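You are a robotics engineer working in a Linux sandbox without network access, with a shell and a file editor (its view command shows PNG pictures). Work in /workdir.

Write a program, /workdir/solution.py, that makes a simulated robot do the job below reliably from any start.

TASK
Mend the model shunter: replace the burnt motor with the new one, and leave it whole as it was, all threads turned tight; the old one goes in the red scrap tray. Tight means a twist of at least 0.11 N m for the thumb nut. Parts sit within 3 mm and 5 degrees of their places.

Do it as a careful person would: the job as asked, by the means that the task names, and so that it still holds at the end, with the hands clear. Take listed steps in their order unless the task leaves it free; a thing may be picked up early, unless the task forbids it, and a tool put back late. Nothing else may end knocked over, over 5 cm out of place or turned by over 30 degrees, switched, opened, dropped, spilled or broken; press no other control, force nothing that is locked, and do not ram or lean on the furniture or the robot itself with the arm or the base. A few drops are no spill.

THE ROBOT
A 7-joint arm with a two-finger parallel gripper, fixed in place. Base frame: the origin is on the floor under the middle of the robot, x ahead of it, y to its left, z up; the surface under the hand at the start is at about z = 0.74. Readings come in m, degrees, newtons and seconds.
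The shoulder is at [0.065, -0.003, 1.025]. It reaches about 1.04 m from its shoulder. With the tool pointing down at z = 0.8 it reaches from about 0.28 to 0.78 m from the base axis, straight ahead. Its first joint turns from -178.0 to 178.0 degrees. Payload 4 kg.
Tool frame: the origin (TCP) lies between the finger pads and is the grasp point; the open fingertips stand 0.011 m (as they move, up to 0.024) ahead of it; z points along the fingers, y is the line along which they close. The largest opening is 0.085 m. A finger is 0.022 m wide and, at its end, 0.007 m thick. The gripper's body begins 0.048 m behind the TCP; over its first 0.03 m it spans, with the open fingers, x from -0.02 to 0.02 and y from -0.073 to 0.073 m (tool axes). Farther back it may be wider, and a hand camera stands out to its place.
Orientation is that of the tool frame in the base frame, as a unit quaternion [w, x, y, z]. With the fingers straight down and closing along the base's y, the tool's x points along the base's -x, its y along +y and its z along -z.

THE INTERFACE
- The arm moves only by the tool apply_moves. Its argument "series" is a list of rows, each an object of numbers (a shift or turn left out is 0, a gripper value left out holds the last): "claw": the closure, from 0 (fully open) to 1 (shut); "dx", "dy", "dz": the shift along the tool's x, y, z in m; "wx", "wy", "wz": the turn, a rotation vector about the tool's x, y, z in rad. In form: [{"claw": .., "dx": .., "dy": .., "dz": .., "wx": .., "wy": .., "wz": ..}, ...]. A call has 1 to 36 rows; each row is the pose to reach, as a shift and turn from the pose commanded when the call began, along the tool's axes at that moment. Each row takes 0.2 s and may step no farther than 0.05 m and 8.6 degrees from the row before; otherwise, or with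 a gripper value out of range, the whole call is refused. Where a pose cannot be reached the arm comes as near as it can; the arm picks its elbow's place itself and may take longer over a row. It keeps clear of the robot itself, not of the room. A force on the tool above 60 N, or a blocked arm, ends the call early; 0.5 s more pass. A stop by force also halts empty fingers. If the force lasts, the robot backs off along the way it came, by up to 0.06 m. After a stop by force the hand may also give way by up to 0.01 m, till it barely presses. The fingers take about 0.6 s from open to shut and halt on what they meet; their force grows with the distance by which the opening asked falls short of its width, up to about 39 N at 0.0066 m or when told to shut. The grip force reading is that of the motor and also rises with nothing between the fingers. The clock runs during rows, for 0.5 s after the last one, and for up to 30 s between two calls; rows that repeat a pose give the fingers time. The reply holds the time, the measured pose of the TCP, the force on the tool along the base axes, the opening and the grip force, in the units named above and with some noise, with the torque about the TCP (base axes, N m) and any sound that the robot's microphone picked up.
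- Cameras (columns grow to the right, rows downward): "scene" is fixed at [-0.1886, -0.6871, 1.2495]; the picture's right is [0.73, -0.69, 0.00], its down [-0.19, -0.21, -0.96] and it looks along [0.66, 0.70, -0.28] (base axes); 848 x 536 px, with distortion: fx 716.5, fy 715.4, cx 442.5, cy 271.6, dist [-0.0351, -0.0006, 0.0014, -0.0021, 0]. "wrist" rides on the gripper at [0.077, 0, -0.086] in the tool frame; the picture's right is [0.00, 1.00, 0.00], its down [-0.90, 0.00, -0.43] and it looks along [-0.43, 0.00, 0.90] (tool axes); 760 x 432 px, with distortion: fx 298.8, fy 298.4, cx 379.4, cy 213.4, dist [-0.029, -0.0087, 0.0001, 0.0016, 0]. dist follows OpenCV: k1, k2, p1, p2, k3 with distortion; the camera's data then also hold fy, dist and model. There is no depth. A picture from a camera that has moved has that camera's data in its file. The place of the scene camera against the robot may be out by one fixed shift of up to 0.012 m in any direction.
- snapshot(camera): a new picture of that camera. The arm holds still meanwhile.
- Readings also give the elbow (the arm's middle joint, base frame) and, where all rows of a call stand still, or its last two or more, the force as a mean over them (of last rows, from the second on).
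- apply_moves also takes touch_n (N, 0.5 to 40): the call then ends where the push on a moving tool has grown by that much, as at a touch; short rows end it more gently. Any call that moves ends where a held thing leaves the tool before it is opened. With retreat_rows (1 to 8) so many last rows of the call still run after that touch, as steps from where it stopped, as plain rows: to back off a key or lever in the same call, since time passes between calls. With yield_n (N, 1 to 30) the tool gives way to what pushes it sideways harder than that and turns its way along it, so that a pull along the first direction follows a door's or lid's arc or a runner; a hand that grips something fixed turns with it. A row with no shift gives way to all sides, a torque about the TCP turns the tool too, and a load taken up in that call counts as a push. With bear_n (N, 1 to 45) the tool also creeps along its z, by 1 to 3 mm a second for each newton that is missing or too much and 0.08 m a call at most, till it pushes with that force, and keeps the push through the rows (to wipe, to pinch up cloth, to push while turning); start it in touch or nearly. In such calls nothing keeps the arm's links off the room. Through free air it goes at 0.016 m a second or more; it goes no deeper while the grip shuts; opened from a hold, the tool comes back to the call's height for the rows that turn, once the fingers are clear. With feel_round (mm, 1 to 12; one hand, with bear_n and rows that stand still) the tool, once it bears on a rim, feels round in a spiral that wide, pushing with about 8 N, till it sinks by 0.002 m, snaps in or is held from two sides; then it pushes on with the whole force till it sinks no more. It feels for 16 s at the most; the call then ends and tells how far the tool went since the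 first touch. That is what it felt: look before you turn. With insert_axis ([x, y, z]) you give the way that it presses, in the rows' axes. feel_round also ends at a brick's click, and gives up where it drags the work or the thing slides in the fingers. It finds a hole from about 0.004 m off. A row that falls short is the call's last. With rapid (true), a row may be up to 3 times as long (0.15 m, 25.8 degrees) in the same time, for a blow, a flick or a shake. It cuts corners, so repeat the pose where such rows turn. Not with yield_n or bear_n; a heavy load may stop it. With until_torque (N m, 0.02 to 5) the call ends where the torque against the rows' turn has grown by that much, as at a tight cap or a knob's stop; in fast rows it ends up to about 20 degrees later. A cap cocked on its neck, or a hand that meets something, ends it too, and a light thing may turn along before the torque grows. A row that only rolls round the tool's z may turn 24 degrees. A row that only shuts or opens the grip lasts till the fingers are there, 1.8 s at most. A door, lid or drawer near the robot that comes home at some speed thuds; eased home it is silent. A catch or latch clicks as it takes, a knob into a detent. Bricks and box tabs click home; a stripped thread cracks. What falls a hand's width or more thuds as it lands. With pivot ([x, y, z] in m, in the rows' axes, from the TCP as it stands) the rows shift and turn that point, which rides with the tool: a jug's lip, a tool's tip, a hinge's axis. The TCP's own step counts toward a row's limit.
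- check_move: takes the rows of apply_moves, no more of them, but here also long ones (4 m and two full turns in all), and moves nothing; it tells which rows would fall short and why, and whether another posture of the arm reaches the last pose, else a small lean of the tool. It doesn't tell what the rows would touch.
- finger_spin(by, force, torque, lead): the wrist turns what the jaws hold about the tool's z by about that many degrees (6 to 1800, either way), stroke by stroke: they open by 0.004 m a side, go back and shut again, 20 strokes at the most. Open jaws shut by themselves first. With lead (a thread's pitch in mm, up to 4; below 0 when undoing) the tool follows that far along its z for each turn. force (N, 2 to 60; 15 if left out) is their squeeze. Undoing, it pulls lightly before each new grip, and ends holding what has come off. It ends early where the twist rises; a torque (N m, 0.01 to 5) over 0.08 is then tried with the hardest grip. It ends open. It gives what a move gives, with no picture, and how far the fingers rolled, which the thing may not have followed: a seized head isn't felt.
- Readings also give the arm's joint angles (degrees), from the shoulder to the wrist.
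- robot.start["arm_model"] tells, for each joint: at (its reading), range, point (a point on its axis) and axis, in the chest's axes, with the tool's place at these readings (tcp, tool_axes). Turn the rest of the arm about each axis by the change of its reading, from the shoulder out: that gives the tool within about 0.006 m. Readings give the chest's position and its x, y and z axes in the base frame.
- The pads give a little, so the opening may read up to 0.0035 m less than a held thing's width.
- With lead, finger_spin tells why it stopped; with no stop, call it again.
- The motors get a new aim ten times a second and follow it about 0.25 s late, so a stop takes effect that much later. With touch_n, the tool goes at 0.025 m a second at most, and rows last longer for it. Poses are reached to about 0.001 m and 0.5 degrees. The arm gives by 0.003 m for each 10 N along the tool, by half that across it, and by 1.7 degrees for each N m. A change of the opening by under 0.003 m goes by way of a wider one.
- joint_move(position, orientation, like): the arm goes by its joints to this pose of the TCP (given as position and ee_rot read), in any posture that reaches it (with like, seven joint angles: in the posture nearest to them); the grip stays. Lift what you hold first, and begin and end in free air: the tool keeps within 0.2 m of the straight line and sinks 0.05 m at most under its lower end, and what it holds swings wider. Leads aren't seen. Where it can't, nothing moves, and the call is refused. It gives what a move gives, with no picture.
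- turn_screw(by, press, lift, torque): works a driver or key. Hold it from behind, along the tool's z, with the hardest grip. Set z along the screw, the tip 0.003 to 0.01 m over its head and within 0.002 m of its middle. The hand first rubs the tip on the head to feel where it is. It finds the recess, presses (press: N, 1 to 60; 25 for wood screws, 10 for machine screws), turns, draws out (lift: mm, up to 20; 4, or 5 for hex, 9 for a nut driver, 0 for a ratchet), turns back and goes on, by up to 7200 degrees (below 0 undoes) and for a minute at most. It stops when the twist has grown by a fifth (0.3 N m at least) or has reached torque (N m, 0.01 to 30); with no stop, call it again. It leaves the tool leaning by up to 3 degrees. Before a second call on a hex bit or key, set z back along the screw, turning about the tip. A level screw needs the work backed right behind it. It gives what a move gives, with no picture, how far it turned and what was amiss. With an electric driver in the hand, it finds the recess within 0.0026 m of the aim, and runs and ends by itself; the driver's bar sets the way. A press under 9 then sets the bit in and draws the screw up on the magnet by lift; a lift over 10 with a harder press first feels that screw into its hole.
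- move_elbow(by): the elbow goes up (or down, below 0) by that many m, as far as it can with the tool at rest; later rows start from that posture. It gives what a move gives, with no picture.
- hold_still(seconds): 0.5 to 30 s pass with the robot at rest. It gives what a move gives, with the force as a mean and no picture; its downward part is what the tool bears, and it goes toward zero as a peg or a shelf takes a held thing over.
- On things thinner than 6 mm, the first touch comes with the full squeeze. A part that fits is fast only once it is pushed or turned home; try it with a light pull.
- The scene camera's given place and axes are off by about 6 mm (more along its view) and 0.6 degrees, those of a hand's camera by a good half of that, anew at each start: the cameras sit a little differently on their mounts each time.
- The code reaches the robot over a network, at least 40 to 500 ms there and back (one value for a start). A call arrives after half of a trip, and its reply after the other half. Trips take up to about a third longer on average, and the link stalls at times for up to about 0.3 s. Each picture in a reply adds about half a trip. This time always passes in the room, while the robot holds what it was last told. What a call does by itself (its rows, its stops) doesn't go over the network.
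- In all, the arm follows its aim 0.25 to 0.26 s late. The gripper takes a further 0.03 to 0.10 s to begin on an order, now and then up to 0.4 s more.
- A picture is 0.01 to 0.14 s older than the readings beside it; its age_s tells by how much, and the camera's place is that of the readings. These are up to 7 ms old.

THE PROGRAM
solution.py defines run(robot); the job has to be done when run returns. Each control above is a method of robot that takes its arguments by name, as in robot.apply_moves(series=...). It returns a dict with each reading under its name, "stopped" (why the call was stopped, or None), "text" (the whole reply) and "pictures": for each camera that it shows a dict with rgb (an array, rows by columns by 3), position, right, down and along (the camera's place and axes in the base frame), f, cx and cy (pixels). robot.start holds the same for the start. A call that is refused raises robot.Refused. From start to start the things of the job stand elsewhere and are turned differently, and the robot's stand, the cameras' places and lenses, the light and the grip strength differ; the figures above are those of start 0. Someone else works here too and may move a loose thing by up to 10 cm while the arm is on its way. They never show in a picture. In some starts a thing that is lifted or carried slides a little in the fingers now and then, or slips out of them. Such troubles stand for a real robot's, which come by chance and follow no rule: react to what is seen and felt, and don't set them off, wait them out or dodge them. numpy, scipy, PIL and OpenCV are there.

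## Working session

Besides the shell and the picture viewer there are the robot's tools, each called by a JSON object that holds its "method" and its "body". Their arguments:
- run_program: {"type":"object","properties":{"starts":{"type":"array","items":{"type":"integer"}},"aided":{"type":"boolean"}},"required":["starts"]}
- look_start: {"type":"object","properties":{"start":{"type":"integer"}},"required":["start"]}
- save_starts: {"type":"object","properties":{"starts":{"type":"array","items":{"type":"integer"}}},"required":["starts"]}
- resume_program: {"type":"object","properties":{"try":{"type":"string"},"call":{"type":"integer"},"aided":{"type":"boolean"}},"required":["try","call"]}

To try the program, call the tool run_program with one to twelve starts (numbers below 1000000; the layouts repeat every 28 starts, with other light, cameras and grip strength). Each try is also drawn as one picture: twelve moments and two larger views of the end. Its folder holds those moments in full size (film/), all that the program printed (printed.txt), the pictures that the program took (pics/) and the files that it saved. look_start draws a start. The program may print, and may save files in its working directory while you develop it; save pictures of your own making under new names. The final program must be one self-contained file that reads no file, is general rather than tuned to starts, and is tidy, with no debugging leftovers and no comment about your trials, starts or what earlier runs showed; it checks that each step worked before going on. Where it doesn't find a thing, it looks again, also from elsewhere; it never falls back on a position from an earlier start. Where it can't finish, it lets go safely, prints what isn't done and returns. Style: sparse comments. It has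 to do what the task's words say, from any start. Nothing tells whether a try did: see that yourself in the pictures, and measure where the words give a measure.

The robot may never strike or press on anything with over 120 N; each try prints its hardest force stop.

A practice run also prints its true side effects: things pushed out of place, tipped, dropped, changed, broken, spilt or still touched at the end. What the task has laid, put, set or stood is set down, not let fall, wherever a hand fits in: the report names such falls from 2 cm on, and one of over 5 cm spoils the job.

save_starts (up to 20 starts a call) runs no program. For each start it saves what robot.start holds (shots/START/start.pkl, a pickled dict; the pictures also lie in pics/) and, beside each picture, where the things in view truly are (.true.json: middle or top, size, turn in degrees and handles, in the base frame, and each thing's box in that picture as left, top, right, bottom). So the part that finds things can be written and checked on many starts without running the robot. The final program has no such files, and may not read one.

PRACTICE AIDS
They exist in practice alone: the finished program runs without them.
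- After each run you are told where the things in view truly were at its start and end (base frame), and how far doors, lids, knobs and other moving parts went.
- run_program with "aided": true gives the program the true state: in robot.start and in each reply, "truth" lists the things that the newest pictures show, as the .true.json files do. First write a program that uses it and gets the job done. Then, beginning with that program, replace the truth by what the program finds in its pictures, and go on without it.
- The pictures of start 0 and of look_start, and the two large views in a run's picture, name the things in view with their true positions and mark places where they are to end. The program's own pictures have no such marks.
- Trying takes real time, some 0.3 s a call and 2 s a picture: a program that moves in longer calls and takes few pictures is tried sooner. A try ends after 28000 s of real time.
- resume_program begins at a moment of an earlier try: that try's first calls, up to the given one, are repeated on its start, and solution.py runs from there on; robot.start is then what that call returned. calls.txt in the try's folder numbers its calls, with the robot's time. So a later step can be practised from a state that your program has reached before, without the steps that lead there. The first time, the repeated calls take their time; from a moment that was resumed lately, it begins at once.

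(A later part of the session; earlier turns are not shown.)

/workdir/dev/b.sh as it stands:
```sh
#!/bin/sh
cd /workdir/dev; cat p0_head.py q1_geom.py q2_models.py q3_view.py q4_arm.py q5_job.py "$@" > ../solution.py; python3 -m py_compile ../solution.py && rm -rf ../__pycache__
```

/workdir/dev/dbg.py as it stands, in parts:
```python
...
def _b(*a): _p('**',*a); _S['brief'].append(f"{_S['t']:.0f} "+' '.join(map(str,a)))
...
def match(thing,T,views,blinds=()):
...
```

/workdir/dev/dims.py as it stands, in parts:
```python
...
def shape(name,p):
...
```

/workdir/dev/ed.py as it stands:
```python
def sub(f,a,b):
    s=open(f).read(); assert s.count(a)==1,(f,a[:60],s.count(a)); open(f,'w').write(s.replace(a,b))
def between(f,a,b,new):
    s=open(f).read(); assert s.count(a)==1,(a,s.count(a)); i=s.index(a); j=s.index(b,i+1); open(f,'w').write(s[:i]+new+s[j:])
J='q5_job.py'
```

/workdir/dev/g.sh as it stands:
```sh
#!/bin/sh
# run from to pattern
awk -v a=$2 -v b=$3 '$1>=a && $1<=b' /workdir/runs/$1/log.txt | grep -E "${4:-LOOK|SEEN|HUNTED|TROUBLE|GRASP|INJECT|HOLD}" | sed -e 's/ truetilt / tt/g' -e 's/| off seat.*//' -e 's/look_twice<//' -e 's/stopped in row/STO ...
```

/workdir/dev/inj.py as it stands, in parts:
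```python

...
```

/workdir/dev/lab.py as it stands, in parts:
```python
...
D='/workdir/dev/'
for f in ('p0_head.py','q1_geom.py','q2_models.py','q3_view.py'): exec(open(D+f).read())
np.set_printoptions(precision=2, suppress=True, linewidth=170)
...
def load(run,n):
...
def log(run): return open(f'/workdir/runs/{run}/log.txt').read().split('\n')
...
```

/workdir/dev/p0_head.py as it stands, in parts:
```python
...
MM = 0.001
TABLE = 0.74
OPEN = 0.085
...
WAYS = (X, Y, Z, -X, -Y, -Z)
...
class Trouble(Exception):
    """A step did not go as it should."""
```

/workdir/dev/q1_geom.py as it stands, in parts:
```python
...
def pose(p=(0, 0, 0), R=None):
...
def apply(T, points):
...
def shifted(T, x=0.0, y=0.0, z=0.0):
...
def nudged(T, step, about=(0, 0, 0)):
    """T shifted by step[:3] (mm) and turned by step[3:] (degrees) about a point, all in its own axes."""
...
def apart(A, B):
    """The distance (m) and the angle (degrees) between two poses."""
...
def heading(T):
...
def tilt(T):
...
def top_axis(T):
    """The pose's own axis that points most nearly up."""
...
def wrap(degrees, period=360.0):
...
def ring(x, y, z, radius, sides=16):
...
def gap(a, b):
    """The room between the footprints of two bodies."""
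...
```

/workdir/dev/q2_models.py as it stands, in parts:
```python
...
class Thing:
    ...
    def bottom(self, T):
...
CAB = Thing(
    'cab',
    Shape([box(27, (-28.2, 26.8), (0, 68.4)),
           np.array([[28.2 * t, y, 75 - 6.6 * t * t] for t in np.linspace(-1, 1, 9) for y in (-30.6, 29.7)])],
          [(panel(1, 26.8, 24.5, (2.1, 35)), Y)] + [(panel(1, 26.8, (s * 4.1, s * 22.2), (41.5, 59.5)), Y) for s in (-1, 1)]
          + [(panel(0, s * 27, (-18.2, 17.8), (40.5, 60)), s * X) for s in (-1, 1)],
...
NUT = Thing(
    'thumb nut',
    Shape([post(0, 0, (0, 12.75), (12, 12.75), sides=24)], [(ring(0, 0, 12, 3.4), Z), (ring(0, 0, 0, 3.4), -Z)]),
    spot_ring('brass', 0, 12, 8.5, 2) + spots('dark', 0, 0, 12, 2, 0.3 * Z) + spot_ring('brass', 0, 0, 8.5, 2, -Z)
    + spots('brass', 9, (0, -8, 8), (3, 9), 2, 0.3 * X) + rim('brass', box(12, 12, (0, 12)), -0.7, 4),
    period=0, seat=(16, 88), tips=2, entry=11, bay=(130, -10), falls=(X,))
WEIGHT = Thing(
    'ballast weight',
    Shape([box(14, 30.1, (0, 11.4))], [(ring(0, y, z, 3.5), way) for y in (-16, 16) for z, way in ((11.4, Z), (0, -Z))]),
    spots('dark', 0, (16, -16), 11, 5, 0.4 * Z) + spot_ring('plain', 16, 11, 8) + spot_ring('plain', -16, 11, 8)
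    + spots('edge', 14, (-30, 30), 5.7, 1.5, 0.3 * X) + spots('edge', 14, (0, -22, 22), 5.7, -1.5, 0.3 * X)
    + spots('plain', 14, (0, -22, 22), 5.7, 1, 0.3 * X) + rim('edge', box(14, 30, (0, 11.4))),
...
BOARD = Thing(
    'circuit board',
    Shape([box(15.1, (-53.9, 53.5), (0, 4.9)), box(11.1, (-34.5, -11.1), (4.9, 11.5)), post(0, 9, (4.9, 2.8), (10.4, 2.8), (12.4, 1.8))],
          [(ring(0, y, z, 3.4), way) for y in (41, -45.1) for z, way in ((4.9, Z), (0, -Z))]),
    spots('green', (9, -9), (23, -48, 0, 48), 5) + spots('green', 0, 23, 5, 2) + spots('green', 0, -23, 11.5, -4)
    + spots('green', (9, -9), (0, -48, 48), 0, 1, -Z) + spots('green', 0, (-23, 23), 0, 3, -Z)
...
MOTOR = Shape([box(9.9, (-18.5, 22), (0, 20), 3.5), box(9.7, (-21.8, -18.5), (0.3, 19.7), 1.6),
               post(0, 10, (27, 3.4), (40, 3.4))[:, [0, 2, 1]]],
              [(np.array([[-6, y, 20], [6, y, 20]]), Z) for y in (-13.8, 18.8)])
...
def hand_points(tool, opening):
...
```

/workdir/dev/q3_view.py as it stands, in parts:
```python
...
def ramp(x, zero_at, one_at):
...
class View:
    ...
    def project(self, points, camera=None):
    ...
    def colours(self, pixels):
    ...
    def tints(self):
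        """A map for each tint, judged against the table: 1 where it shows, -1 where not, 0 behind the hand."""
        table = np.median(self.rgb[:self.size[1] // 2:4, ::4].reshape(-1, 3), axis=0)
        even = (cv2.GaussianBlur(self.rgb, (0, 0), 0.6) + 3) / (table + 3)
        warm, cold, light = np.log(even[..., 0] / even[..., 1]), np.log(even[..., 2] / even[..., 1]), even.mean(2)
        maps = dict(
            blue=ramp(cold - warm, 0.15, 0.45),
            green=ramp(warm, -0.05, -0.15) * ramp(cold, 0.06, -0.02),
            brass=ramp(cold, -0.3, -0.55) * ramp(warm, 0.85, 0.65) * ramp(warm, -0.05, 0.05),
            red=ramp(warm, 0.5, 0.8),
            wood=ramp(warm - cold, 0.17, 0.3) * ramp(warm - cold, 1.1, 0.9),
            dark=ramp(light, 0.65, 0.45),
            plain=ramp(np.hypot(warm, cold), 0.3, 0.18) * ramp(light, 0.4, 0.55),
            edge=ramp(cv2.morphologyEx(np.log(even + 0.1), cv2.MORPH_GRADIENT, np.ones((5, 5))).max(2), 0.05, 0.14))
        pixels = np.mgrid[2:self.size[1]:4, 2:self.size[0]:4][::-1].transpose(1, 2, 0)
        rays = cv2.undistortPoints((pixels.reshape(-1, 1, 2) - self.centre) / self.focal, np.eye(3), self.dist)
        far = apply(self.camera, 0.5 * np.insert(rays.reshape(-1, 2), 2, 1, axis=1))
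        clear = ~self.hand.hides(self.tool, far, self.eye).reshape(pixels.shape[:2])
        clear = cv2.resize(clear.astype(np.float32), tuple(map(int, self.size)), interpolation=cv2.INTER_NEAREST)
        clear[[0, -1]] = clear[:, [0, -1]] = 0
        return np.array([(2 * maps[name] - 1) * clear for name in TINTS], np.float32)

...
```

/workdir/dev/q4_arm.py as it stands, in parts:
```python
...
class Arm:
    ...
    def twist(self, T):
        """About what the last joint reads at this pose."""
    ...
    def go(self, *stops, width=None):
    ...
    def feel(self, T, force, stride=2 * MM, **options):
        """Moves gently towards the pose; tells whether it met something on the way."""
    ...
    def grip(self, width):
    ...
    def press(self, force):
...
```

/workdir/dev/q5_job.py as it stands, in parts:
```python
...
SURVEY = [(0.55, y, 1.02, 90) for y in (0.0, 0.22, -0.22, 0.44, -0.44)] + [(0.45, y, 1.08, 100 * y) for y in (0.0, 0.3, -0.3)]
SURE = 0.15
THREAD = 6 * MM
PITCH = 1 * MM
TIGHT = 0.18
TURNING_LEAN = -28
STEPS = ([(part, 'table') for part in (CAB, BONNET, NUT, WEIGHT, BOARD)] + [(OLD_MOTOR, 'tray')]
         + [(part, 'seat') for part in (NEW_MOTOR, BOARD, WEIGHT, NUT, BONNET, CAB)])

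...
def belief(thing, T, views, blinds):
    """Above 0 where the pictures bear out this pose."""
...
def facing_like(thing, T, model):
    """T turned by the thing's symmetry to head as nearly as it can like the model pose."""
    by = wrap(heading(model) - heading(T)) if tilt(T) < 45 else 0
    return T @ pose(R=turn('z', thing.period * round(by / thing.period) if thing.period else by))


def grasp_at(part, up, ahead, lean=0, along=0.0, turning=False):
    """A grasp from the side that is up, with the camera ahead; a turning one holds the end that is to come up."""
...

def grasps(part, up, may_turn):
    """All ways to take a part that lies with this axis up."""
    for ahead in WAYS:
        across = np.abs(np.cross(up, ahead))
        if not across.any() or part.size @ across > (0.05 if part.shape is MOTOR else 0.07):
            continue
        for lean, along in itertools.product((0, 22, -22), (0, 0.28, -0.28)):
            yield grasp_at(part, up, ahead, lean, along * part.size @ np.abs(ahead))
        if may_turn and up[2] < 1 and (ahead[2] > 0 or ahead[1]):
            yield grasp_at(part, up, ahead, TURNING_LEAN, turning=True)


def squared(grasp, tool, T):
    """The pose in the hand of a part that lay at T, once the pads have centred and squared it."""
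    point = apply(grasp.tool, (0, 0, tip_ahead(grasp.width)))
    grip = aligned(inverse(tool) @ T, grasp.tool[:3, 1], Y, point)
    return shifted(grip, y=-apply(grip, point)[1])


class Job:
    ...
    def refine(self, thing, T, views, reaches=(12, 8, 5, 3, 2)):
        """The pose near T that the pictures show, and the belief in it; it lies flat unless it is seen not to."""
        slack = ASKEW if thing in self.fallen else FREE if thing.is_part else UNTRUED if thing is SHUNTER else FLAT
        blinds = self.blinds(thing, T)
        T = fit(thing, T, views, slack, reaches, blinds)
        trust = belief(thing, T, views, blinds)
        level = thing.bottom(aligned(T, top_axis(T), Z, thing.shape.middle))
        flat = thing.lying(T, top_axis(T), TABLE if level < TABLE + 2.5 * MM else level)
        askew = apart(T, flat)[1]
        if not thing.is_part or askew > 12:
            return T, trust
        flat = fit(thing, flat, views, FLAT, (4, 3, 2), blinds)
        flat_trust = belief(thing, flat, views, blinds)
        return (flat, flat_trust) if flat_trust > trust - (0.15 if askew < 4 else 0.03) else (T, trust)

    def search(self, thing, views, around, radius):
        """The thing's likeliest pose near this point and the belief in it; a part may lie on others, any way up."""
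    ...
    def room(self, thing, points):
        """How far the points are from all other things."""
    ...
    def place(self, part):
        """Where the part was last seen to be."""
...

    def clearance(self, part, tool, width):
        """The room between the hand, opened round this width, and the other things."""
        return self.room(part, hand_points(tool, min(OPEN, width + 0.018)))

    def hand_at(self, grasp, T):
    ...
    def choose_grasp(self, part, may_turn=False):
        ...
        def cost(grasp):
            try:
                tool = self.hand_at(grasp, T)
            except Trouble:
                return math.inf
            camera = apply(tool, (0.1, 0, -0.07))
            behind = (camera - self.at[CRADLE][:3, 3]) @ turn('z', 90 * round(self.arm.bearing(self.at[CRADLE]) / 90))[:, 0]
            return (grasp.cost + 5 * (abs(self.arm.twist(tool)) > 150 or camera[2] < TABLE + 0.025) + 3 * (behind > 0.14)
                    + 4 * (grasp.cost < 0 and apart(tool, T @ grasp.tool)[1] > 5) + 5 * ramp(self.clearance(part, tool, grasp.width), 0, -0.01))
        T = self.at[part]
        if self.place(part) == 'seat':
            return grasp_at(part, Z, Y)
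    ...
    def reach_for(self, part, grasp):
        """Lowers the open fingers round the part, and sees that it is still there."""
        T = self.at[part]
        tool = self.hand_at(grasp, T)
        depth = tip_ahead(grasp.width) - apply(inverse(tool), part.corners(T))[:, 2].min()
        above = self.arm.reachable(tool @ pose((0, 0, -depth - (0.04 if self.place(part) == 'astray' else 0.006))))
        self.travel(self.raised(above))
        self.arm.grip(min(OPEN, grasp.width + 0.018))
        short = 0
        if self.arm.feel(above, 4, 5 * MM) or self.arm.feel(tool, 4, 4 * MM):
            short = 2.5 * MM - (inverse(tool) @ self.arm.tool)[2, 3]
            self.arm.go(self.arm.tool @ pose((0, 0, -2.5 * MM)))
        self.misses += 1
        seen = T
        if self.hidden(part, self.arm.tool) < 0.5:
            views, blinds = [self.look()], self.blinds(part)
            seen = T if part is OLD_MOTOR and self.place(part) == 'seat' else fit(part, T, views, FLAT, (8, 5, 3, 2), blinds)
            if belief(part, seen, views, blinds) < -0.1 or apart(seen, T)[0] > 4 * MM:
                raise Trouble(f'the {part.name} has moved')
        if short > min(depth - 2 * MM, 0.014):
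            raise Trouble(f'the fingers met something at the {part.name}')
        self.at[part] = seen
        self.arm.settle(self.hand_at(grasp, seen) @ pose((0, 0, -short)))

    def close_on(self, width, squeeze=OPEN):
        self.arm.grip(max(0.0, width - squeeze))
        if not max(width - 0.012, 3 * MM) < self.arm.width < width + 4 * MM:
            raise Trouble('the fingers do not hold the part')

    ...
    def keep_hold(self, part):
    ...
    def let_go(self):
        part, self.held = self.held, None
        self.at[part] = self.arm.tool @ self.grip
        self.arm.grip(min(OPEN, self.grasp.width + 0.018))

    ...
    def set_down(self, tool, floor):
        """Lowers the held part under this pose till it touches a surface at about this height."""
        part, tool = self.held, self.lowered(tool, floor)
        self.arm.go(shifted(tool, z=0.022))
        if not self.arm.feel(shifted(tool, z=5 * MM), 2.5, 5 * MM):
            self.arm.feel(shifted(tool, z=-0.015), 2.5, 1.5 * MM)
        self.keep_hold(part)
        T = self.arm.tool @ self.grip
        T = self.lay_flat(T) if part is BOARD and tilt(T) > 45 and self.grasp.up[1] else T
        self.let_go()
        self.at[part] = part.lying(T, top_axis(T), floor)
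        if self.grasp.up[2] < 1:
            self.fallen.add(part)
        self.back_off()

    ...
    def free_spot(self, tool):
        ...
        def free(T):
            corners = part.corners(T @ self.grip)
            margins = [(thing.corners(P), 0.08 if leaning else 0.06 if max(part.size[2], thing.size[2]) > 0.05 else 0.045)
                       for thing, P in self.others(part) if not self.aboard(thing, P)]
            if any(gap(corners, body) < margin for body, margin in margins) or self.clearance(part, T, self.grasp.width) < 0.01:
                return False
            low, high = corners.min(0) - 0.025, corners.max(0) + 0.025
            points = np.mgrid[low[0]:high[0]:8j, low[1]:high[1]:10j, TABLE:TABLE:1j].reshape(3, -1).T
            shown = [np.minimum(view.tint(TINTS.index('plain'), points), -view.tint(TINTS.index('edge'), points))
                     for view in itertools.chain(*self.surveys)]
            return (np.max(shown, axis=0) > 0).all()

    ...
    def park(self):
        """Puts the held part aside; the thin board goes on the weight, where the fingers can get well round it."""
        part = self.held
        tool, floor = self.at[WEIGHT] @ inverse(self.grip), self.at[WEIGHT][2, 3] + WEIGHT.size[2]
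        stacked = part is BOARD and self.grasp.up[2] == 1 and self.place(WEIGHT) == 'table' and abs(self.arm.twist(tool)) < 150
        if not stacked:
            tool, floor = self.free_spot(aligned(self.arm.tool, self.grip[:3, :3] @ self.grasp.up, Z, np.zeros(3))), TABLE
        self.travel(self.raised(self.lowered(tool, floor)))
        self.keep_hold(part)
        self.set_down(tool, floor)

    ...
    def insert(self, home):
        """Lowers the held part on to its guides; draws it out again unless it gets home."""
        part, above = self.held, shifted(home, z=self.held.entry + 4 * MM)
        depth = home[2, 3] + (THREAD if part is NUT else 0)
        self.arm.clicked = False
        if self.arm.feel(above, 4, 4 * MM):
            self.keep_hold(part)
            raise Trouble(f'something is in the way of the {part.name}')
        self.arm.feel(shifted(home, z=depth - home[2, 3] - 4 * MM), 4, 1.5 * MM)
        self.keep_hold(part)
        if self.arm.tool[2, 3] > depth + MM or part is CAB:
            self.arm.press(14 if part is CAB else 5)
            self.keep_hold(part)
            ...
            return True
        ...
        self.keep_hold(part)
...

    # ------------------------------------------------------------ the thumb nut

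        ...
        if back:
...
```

```bash
cd /workdir/dev; ./g.sh 023_start40 779 985 "reach_for<|close_on|TROUBLE|draw_out<" 160 | grep -v "travel\|rest<\|match\|LOOK" | sed -e 's/ T \[.*\] w/ w/' -e 's/<take//'
```

```text
 788.6 #469 grip<reach_for [568.7, -39.1, 878.3] h90.9 t0.2 F [-0.2, -0.02, 0.04] w47.8 g0.1 j3=-7 j7=91 
 793.1 #470 feel<reach_for [568.3, -37.8, 781.1] h90.9 t0.1 F [0.2, -0.1, 0.0] w47.8 g0.1 j3=-6 j7=90 
 794.6 #471 feel<reach_for [569.0, -37.6, 774.2] h91.5 t0.3 F [-0.1, -0.3, 0.1] w47.8 g0.0 j3=-7 j7=90 STOP 4: the force on the tool
 796.7 #474 ** TROUBLE in reach_for the fingers met something at the circuit board
 838.4 #496 grip<reach_for [568.7, -38.7, 876.9] h-89.0 t0.3 F [0.01, 0.06, -0.16] w48.0 g0.0 j3=3 j7=-83 
 842.9 #497 feel<reach_for [569.7, -41.2, 782.5] h-89.0 t0.3 F [-1.1, -0.7, 0.8] w48.0 g0.1 j3=2 j7=-83 
 844.5 #498 feel<reach_for [569.9, -40.7, 774.6] h-89.0 t0.3 F [-0.3, 0.3, 0.0] w48.0 g0.1 j3=2 j7=-83 STOP 4: the force on the tool c
 846.6 #501 ** TROUBLE in reach_for the fingers met something at the circuit board
 888.0 #523 grip<reach_for [568.5, -9.2, 874.8] h91.1 t0.1 F [-0.1, 0.02, -0.4] w47.9 g0.0 j3=4 j7=95 
 892.5 #524 feel<reach_for [566.9, -9.9, 782.3] h91.1 t0.1 F [-0.6, 0.1, 0.0] w47.9 g0.1 j3=4 j7=96 
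 894.4 #525 feel<reach_for [568.8, -9.8, 769.9] h91.1 t0.1 F [-1.6, -0.4, 0.8] w47.9 g0.0 j3=4 j7=96 STOP 5: the force on the tool c
 898.3 #529 grip<close_on [568.5, -9.9, 772.7] h91.1 t0.1 F [0.11, 0.01, -0.03] w0.0 g16.7 j3=4 j7=96 
 898.3 #529 ** TROUBLE in take the fingers do not hold the part
 926.8 #547 grip<reach_for [571.7, -69.2, 878.1] h90.8 t0.2 F [0.08, -0.19, 0.25] w47.9 g0.1 j3=5 j7=101 
 931.3 #548 feel<reach_for [569.2, -67.8, 782.5] h90.8 t0.1 F [-0.6, -0.2, 0.8] w47.9 g0.1 j3=3 j7=101 
 932.9 #549 feel<reach_for [569.8, -68.2, 774.5] h90.8 t0.2 F [-0.6, -0.1, 0.9] w47.7 g0.1 j3=3 j7=101 STOP 5: the force on the tool ch
 934.9 #552 ** TROUBLE in reach_for the fingers met something at the circuit board
 964.1 #570 grip<reach_for [572.0, -37.8, 878.6] h91.3 t0.3 F [-0.22, 0.23, -0.09] w47.9 g0.1 j3=3 j7=98 
 968.8 #571 feel<reach_for [569.0, -37.9, 781.1] h90.8 t0.1 F [0.3, 0.8, -0.1] w47.9 g0.1 j3=2 j7=97 
 970.6 #572 feel<reach_for [569.2, -38.4, 769.8] h90.8 t0.1 F [-1.2, 0.9, 0.7] w47.8 g0.0 j3=3 j7=98 STOP 5: the force on the tool 
 975.4 #577 grip<close_on [569.4, -39.8, 771.9] h91.3 t0.1 F [-0.42, 0.25, 0.49] w22.3 g20.7 j3=3 j7=98 
 980.1 #578 feel<draw_out [568.8, -40.8, 811.4] h91.3 t0.1 F [0.2, 1.0, 0.3] w22.3 g21.0 j3=3 j7=98 
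```

```bash
cd /workdir/dev; ./g.sh 023_start30 215 400 "SEEN|GRASP|feel<reach_for|close_on|TROUBLE|draw_out<|LOOK.*reach|HOLD" 170 | sed -e 's/ T \[.*\] w/ w/' -e 's/<take//' -e 's/| chassis.*//' | uniq -f2; ./g.sh 023_start34 140 156 . 150 | tail -8| sed -e 's/ T \[.*\] w/ w/'
```

```text
 235.0 #119 SEEN astray cab [502.2, 222.4, 768.2] h-150.6 t90.0 ERR [37.7, 4.0, 29.2] -156.6 tt89 
 235.0 #119 GRASP cab up [1. 0. 0.] cost 0.6 w 68.2 [15.08 -4.4  37.5 ]
 249.0 #122 feel<reach_for [465.5, 214.6, 853.4] h6.3 t0.0 F [0.4, -0.2, 0.4] w85.0 g0.2 j3=6 j7=-17 
 253.4 #123 feel<reach_for [465.9, 213.9, 784.2] h6.3 t0.0 F [0.7, 0.4, 0.1] w85.0 g0.2 j3=6 j7=-15 
 254.6 #125 LOOK 31 reach_for<bring
 258.1 #127 grip<close_on [466.8, 214.6, 783.4] h6.3 t0.0 F [0.06, 0.09, -0.07] w55.7 g34.6 j3=6 j7=-15 
 258.1 #127 ** TROUBLE in take the fingers do not hold the part
 273.3 #137 GRASP cab up [1. 0. 0.] cost 1.0 w 68.2 [15.08 -4.4  16.5 ]
 284.3 #143 SEEN astray cab [502.7, 219.0, 768.2] h-0.1 t90.0 ERR [37.1, 3.7, 29.2] -6.1 tt89 
 284.3 #143 GRASP cab up [1. 0. 0.] cost 1.0 w 68.2 [15.08 -4.4  16.5 ]
 298.4 #146 feel<reach_for [486.4, 211.5, 853.2] h6.5 t0.4 F [-0.3, -0.9, 0.0] w85.2 g0.1 j3=8 j7=-15 
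 302.7 #147 feel<reach_for [487.2, 212.3, 783.0] h6.5 t0.3 F [-0.6, -0.2, 0.0] w85.2 g0.1 j3=6 j7=-14 
 304.0 #149 LOOK 36 reach_for<bring
 306.5 #150 grip<close_on [487.3, 212.5, 783.5] h7.0 t0.2 F [-0.3, -0.05, 1.8] w56.2 g34.5 j3=6 j7=-13 
 306.5 #150 ** TROUBLE in take the fingers do not hold the part
 321.8 #160 GRASP cab up [1. 0. 0.] cost 1.0 w 68.2 [15.08 -4.4  58.5 ]
 332.6 #166 SEEN astray cab [503.2, 214.8, 768.2] h-8.0 t90.0 ERR [37.6, 3.5, 29.2] -13.0 tt89 
 332.6 #166 GRASP cab up [1. 0. 0.] cost 1.0 w 68.2 [15.08 -4.4  58.5 ]
 346.3 #169 feel<reach_for [445.4, 205.2, 853.1] h5.5 t0.2 F [-0.1, -0.7, 0.5] w85.0 g0.1 j3=7 j7=-18 
 350.7 #170 feel<reach_for [446.3, 204.0, 783.2] h5.5 t0.2 F [-0.5, 0.0, -1.2] w85.0 g0.0 j3=6 j7=-16 
 351.9 #172 LOOK 41 reach_for<bring
 355.3 #174 grip<close_on [446.9, 204.8, 783.2] h4.9 t0.0 F [0.07, -0.01, 0.43] w65.5 g34.4 j3=6 j7=-17 
 360.1 #175 feel<draw_out [446.4, 205.1, 823.4] h4.9 t0.0 F [-0.4, 0.1, -0.4] w65.5 g34.7 j3=8 j7=-16 
 361.3 #176 rest<draw_out [446.2, 205.1, 823.1] h4.9 t0.0 F [0.16, -0.1, -0.26] w65.5 g34.2 j3=8 j7=-16 
 363.7 #179 HOLD True [57.25 -6.88 16.95] [-67.31  69.26 -71.26] cab [501.6, 216.8, 825.2] h6.5 t88.4 ERR [38.1, 4.4, 27.2] 0.5 tt89
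 379.0 #186 GRASP cab up [1. 0. 0.] cost 0.6 w 68.2 [15.08 -4.4  37.5 ]
 398.6 #196 SEEN astray cab [485.2, 328.4, 768.2] h101.4 t90.0 ERR [6.5, 36.6, 29.2] 22.4 tt89 
 398.6 #196 GRASP cab up [0. 0. 1.] cost -2.5 w 68.2 [18.27 -4.4  68.93]
 145.9 #88 >> park
 151.9 #89 glide<travel<park [541.1, 311.2, 862.8] h90.2 t0.2 F [0.6, 1.0, 0.1] w55.6 g25.5 j3=-14 j7=50 
 151.9 #89 >> set_down
 153.4 #90 glide<go<set_down [543.8, 313.8, 838.0] h90.4 t1.0 F [0.8, 0.5, 16.1] w0.0 g16.1 j3=-13 j7=49 
 153.4 #90 ** TROUBLE in set_down the arm fell short
 153.4 #90 >> recover
 154.2 #91 grip<recover<bring [543.9, 313.8, 837.9] h90.3 t1.2 F [0.87, 1.29, 15.7] w0.0 g15.5 j3=-13 j7=49 
 155.7 #92 feel<back_off<recover [540.0, 309.9, 840.8] h90.4 t0.3 F [0.5, -0.7, -0.4] w0.0 g19.7 j3=-13 j7=49 STOP 5: the held th
```

```bash
cd /workdir/dev; cat > e.py <<'E'
exec(open('ed.py').read())
sub(J,"TURNING_LEAN = -28\n","TURNING_LEAN = -28\nNUT_OVER = nudged(pose(), (0, 0, 0, 180, 0, 0), NUT.shape.middle)\n")
sub(J,'''    """T turned by the thing's symmetry to head as nearly as it can like the model pose."""
    by = wrap(heading(model) - heading(T)) if tilt(T) < 45 else 0
''','''    """Of the poses that look the same as T, the one most like the model pose."""
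    if thing is NUT and T[:3, 2] @ model[:3, 2] < -0.5:
        T = T @ NUT_OVER
    by = wrap(heading(model) - heading(T)) * top_axis(T)[2]
''')
sub(J,'''    def clearance(self, part, tool, width):
        """The room between the hand, opened round this width, and the other things."""
        return self.room(part, hand_points(tool, min(OPEN, width + 0.018)))
''','''    def clearance(self, part, tool, width):
        """The room between the hand, opened this wide, and the other things."""
        return self.room(part, hand_points(tool, min(OPEN, width)))
''')
sub(J,"""                    + 4 * (grasp.cost < 0 and apart(tool, T @ grasp.tool)[1] > 5) + 5 * ramp(self.clearance(part, tool, grasp.width), 0, -0.01))
""","""                    + 4 * (grasp.cost < 0 and apart(tool, T @ grasp.tool)[1] > 5)
                    + 5 * ramp(self.clearance(part, tool, grasp.width + PLAYS[1]), 0, -0.01))
""")
sub(J,"SURE = 0.15\n","SURE = 0.15\nPLAYS = (18 * MM, 12 * MM, 7 * MM)\n")
sub(J,"""        self.arm.grip(min(OPEN, grasp.width + 0.018))
        short = 0
""","""        plays = [play for play in PLAYS if self.place(part) == 'seat' or self.clearance(part, tool, grasp.width + play) > 0]
        self.arm.grip(min(OPEN, grasp.width + max(plays, default=PLAYS[-1])))
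        short = 0
""")
sub(J,"if not max(width - 0.012, 3 * MM) < self.arm.width < width + 4 * MM:","if not 0.6 * width < self.arm.width < width + 4 * MM:")
sub(J,"self.arm.grip(min(OPEN, self.grasp.width + 0.018))","self.arm.grip(min(OPEN, self.grasp.width + PLAYS[0]))")
sub(J,"""        self.arm.go(shifted(tool, z=0.022))
        if not self.arm.feel(shifted(tool, z=5 * MM), 2.5, 5 * MM):
            self.arm.feel(shifted(tool, z=-0.015), 2.5, 1.5 * MM)
        self.keep_hold(part)
""","""        for height, stride in ((5 * MM, 5 * MM), (-0.015, 1.5 * MM)):
            self.arm.feel(shifted(tool, z=min(height, self.arm.tool[2, 3] - tool[2, 3])), 2.5, stride)
            self.keep_hold(part)
""")
sub(J,"""            if any(gap(corners, body) < margin for body, margin in margins) or self.clearance(part, T, self.grasp.width) < 0.01:
                return False
""","""            if any(gap(corners, body) < margin for body, margin in margins):
                return False
            if self.clearance(part, T, self.grasp.width + PLAYS[0]) < 0.01:
                return False
""")
sub(J,"""        stacked = part is BOARD and self.grasp.up[2] == 1 and self.place(WEIGHT) == 'table' and abs(self.arm.twist(tool)) < 150
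        if not stacked:
""","""        stacked = (part is BOARD and self.grasp.up[2] == 1 and self.place(WEIGHT) == 'table' and abs(self.arm.twist(tool)) < 150
                   and 0.36 < np.linalg.norm(tool[:2, 3]) < 0.7 and self.clearance(part, tool, self.grasp.width + PLAYS[0]) > 0)
        if not stacked:
""")
between(J,"        self.arm.feel(shifted(home, z=depth - home[2, 3] - 4 * MM), 4, 1.5 * MM)","    # ------------------------------------------------------------ the thumb nut",
"""        self.arm.feel(shifted(home, z=depth - home[2, 3] - 5 * MM), 4, 1.5 * MM)
        self.keep_hold(part)
        if self.arm.tool[2, 3] > depth + MM or part is CAB:
            self.arm.press(14 if part is CAB else 5)
            self.keep_hold(part)
        upside_down = part is NUT and self.arm.tool[2, 3] < depth - 2.7 * MM
        if self.arm.clicked if part is CAB else self.arm.tool[2, 3] < depth + 3.2 * MM and not upside_down:
            return True
        self.arm.feel(shifted(self.arm.tool, z=above[2, 3] - self.arm.tool[2, 3]), 14 if part is CAB else 6)
        if upside_down:
            self.grip, self.grasp = self.grip @ NUT_OVER, self.grasp._replace(up=-Z)
            raise Trouble('the thumb nut finds no thread this way up')
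        self.keep_hold(part)
        return False

""")
E
python3 e.py; cat >> inj.py <<'E'
_ins=Job.insert
def _in(self,home):
    if self.held is NUT and not _S.get('flipped') and _S['rng'].random()<_PF:
        _S['flipped']=1; self.grip,self.grasp=self.grip@NUT_OVER,self.grasp._replace(up=-Z); _b('INJECT flip'); raise Trouble('flip')
    return _ins(self,home)
Job.insert=_in
_PF=0.35
E
./b.sh dbg.py inj.py; ./g.sh 023_start33 1000 1500 "SEEN|TROUBLE|GRASP|INJ|match.*reach_for" 150 | sed -e 's/| chassis.*//' | uniq -f2 | cut -c1-150 | grep -v "GRASP.*cost 0.0"
```

```text
1010.5 #582 GRASP thumb nut up [0. 0. 1.] cost 0.6 w 25.5 [ 0.    0.   26.04]
1034.0 #594 SEEN table thumb nut [550.1, 152.1, 740.0] h0.2 t0.0 ERR [0.1, 0.1, 0.0] -0.0 tt180 
1047.8 #600    match belief<reach_for<take [108] thumb nut [550.4, 151.6, 740.0] h0.2 t0.0 ERR [0.4, -0.4, 0.0] -0.0 tt180 [ 0.74 -0.18]
1047.8 #600 ** TROUBLE in reach_for the thumb nut has moved
1060.5 #610 GRASP thumb nut up [0. 0. 1.] cost 0.1 w 25.5 [ 0.    0.   26.04]
1082.4 #620 SEEN astray thumb nut [550.1, 152.6, 739.4] h0.1 t4.6 ERR [0.1, 0.6, -0.6] 0.0 tt180 
1082.4 #620 GRASP thumb nut up [0. 0. 1.] cost 0.1 w 25.5 [ 0.    0.   26.04]
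1097.1 #626    match belief<reach_for<take [113] thumb nut [550.0, 153.4, 739.5] h0.1 t4.6 ERR [-0.0, 1.4, -0.5] 0.0 tt180 [0.71 0.96]
1107.0 #633 ** INJECT thumb nut glide<travel<park [0.55 0.14 0.8 ]
1112.7 #634 ** TROUBLE in park the arm was stopped: the held thing left the tool
1154.9 #660 SEEN astray thumb nut [546.2, 141.7, 752.8] h4.9 t90.0 ERR [6.2, 0.7, 17.8] 0.0 tt90 
1154.9 #660 GRASP thumb nut up [0. 1. 0.] cost -2 w 12.0 [15.04 10.25  6.  ]
1170.1 #666    match belief<reach_for<take [121] thumb nut [546.4, 140.8, 752.8] h4.9 t90.0 ERR [6.4, -0.2, 17.8] 0.0 tt90 [0.7  0.89]
1199.7 #680 GRASP thumb nut up [0. 1. 0.] cost 0.6 w 25.5 [ 0.   12.29  6.  ]
1230.4 #692 GRASP thumb nut up [1. 0. 0.] cost 0.1 w 12.0 [12.75  0.    6.  ]
1244.8 #698 SEEN astray thumb nut [410.0, 497.3, 752.8] h-29.3 t90.0 ERR [-3.0, 6.3, 17.8] -0.0 tt90 
1244.8 #698 GRASP thumb nut up [1. 0. 0.] cost 0.1 w 12.0 [12.75  0.    6.  ]
1263.7 #707    match belief<reach_for<take [127] thumb nut [410.7, 497.2, 752.8] h-29.3 t90.0 ERR [-2.3, 6.2, 17.8] -0.0 tt90 [0.64 0.95]
1340.6 #744 SEEN astray thumb nut [513.5, 91.6, 752.8] h-57.0 t90.0 ERR [-4.5, 3.6, 17.8] -0.0 tt90 
1340.6 #744 GRASP thumb nut up [0. 0. 1.] cost -2.5 w 25.5 [-14.64   0.    22.29]
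1360.1 #750    match belief<reach_for<take [133] thumb nut [512.5, 91.8, 752.8] h-57.0 t90.0 ERR [-5.5, 3.8, 17.8] -0.0 tt90 [0.78 0.93]
1411.9 #778 SEEN table thumb nut [583.8, -206.2, 740.0] h-21.2 t0.0 ERR [-0.2, -0.2, 0.0] -0.0 tt0 
1423.9 #784    match belief<reach_for<take [137] thumb nut [584.0, -206.6, 740.0] h-21.2 t0.0 ERR [0.0, -0.6, 0.0] -0.0 tt0 [ 0.64 -0.1 ]
1423.9 #784 ** TROUBLE in reach_for the thumb nut has moved
1439.0 #794 GRASP thumb nut up [0. 0. 1.] cost 0.1 w 25.5 [ 0.    0.   26.04]
1460.4 #804 SEEN table thumb nut [583.5, -205.8, 740.0] h-21.2 t0.0 ERR [-0.5, 0.2, 0.0] -0.0 tt0 
1460.4 #804 GRASP thumb nut up [0. 0. 1.] cost 0.1 w 25.5 [ 0.    0.   26.04]
1472.2 #810    match belief<reach_for<take [142] thumb nut [583.4, -205.7, 740.0] h-21.2 t0.0 ERR [-0.6, 0.3, 0.0] -0.0 tt0 [0.71 0.96]
```

```bash
cd /workdir/dev; ./g.sh 023_start33 1170 1231 "feel<|grip<|HOLD|match.*inspect<" 170 | sed -e 's/ T \[.*\] w/ w/' -e 's/<bring//' | uniq -f2 | cut -c1-150 | head -12; for r in 021_start4 021_start8 021_start10 022_start16 022_start29 023_start33; do grep -B1 "TROUBLE.*has moved" ../runs/$r/log.txt | grep match | sed -e 's/.*take \[/[/' | cut -c1-130; done; python3 - <<'E'
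exec(open('lab.py').read())
for n in (108,137):
    v=load('023_start33',n); T=v.at[NUT]; p=v.project(apply(T,ring(0,0,12,8.5,6)*MM)); print(v.colours(p[:,None])[:,0].round().astype(int).tolist(), np.median(v.rgb[:216:4,::4].reshape(-1,3),axis=0))
E
```

```text
1172.7 #668 grip<close_on<take [538.7, 149.9, 767.7] h100.4 t27.9 F [-0.05, -0.23, 0.0] w12.1 g31.8 j3=19 j7=60 
1177.4 #669 feel<draw_out<take [535.9, 168.4, 802.8] h100.4 t27.8 F [0.3, -0.4, -0.8] w12.1 g32.2 j3=18 j7=60 
1180.8 #673 HOLD True [-1.91  6.   18.41] [-88.06  21.84  21.84] thumb nut [543.1, 158.7, 799.3] h-169.6 t90.0 ERR [6.1, -0.3, 17.3] 0.0 tt90
1192.8 #676 feel<set_down<park [389.3, 459.8, 767.8] h53.9 t62.3 F [-0.2, -0.5, -0.1] w12.1 g31.5 j3=-45 j7=49 
1195.0 #677 feel<set_down<park [390.8, 459.5, 762.1] h53.7 t62.2 F [-0.3, -0.1, 0.0] w12.1 g31.5 j3=-45 j7=50 STOP 7: the force on the tool changed by
1196.1 #678 grip<let_go<set_down [390.7, 459.4, 762.1] h53.7 t62.2 F [-0.11, 0.06, 0.33] w29.6 g0.1 j3=-45 j7=50 
1198.0 #679 feel<back_off<set_down [374.8, 438.6, 776.4] h53.9 t62.3 F [-0.1, -0.6, -0.4] w29.6 g0.0 j3=-45 j7=49 
[84] thumb nut [517.5, 52.9, 740.0] h0.0 t0.0 ERR [-60.5, -55.1, 0.0] -0.0 truetilt 0 [ 0.08 -0.31]
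[77] ballast weight [558.5, -229.0, 740.0] h-2.4 t0.0 ERR [77.5, -8.0, 0.0] -3.4 truetilt 0 [ 0.05 -0.2 ]
[59] new motor [430.2, -51.2, 740.0] h-179.7 t0.0 ERR [31.4, -82.3, -0.0] -0.7 truetilt 0 [ 0.05 -0.11]
[95] thumb nut [591.2, -17.0, 740.0] h-0.7 t0.0 ERR [0.2, -0.0, 0.0] -0.0 truetilt 0 [0.68 0.23]
[102] cab [488.5, 390.8, 740.0] h4.5 t0.0 ERR [-43.4, 82.4, 0.0] 2.5 truetilt 0 [ 0.07 -0.07]
[65] new motor [607.6, -153.3, 736.5] h76.9 t5.2 ERR [-2.2, -0.1, -3.5] 0.9 truetilt 0 [0.4  0.48]
[70] new motor [604.2, -152.6, 736.5] h76.9 t6.3 ERR [-5.6, 0.6, -3.5] 0.9 truetilt 0 [0.48 0.38]
[108] thumb nut [550.4, 151.6, 740.0] h0.2 t0.0 ERR [0.4, -0.4, 0.0] -0.0 truetilt 180 [ 0.74 -0.18]
[137] thumb nut [584.0, -206.6, 740.0] h-21.2 t0.0 ERR [0.0, -0.6, 0.0] -0.0 truetilt 0 [ 0.64 -0.1 ]
[164] cab [498.4, 388.7, 740.0] h1.6 t0.0 ERR [13.6, 56.3, 0.0] -1.4 truetilt 0 [ 0.13 -0.06]
[[255, 212, 90], [254, 222, 100], [255, 255, 176], [255, 254, 239], [255, 255, 223], [255, 244, 130]] [88. 71. 66.]
[[255, 255, 255], [255, 255, 255], [253, 253, 253], [255, 255, 255], [255, 255, 255], [255, 255, 255]] [178. 165. 136.]
```

```bash
cd /workdir/dev; cat > e.py <<'E'
exec(open('ed.py').read())
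sub('q3_view.py',"""            brass=ramp(cold, -0.3, -0.55) * ramp(warm, 0.85, 0.65) * ramp(warm, -0.05, 0.05),
""","""            brass=np.maximum(ramp(cold, -0.3, -0.55) * ramp(warm, 0.85, 0.65) * ramp(warm, -0.05, 0.05), glare / 2),
""")
sub('q3_view.py',"""        maps = dict(
""","""        glare = self.rgb[..., 1] > 240
        maps = dict(
""")
sub(J,"if belief(part, seen, views, blinds) < -0.1 or apart(seen, T)[0] > 4 * MM:","if match(part, seen, views, blinds)[0] < 0.22 or apart(seen, T)[0] > 4 * MM:")
sub(J,"""        trust = belief(thing, T, views, blinds)
        level =""","""        trust = belief(thing, T, views, blinds) - thing.is_part * 0.3 * ramp(TABLE - thing.bottom(T), MM, 7 * MM)
        level =""")
between(J,"def grasps(part, up, may_turn):","def squared(",'''def grasps(part, up, may_turn):
    """All ways to take a part that lies with this axis up."""
    def fits(ahead):
        across = np.abs(np.cross(up, ahead))
        return 0 < part.size @ across < (0.05 if part.shape is MOTOR else 0.07) and not (part is NUT and across[2])

    for ahead in filter(fits, WAYS):
        for lean, along in itertools.product((0, 22, -22), (0, 0.28, -0.28)):
            yield grasp_at(part, up, ahead, lean, along * part.size @ np.abs(ahead))
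        if may_turn and up[2] < 1 and (ahead[2] > 0 if fits(Z) else ahead[1]):
            yield grasp_at(part, up, ahead, TURNING_LEAN, turning=True)


''')
E
python3 e.py; cat > t20.py <<'E'
exec(open('lab.py').read())
import collections,re
res=collections.defaultdict(list)
for r in sorted(glob.glob('/workdir/runs/02[123]*')):
    for l in open(r+'/log.txt'):
        if 'match belief<reach_for' in l:
            m=re.search(r'\] ([a-z ]+) \[.*ERR \[(.*?)\].*\[ ?([-\d.]+) +([-\d.]+) *\]$',l.strip())
            if m and np.linalg.norm(eval(m.group(2))[:2])<10: res[m.group(1)].append(float(m.group(3)))
for k,a in res.items(): print(k,len(a),np.sort(a)[:5])
E
python3 t20.py; ./b.sh dbg.py inj.py
```

```text
cab 65 [0.57 0.58 0.59 0.6  0.62]
bonnet 63 [0.65 0.66 0.66 0.67 0.7 ]
thumb nut 90 [0.3  0.38 0.38 0.52 0.64]
ballast weight 66 [0.6  0.61 0.61 0.62 0.62]
circuit board 84 [0.52 0.54 0.56 0.56 0.58]
burnt motor 33 [0.37 0.39 0.39 0.39 0.43]
new motor 52 [0.4  0.45 0.48 0.48 0.5 ]
```

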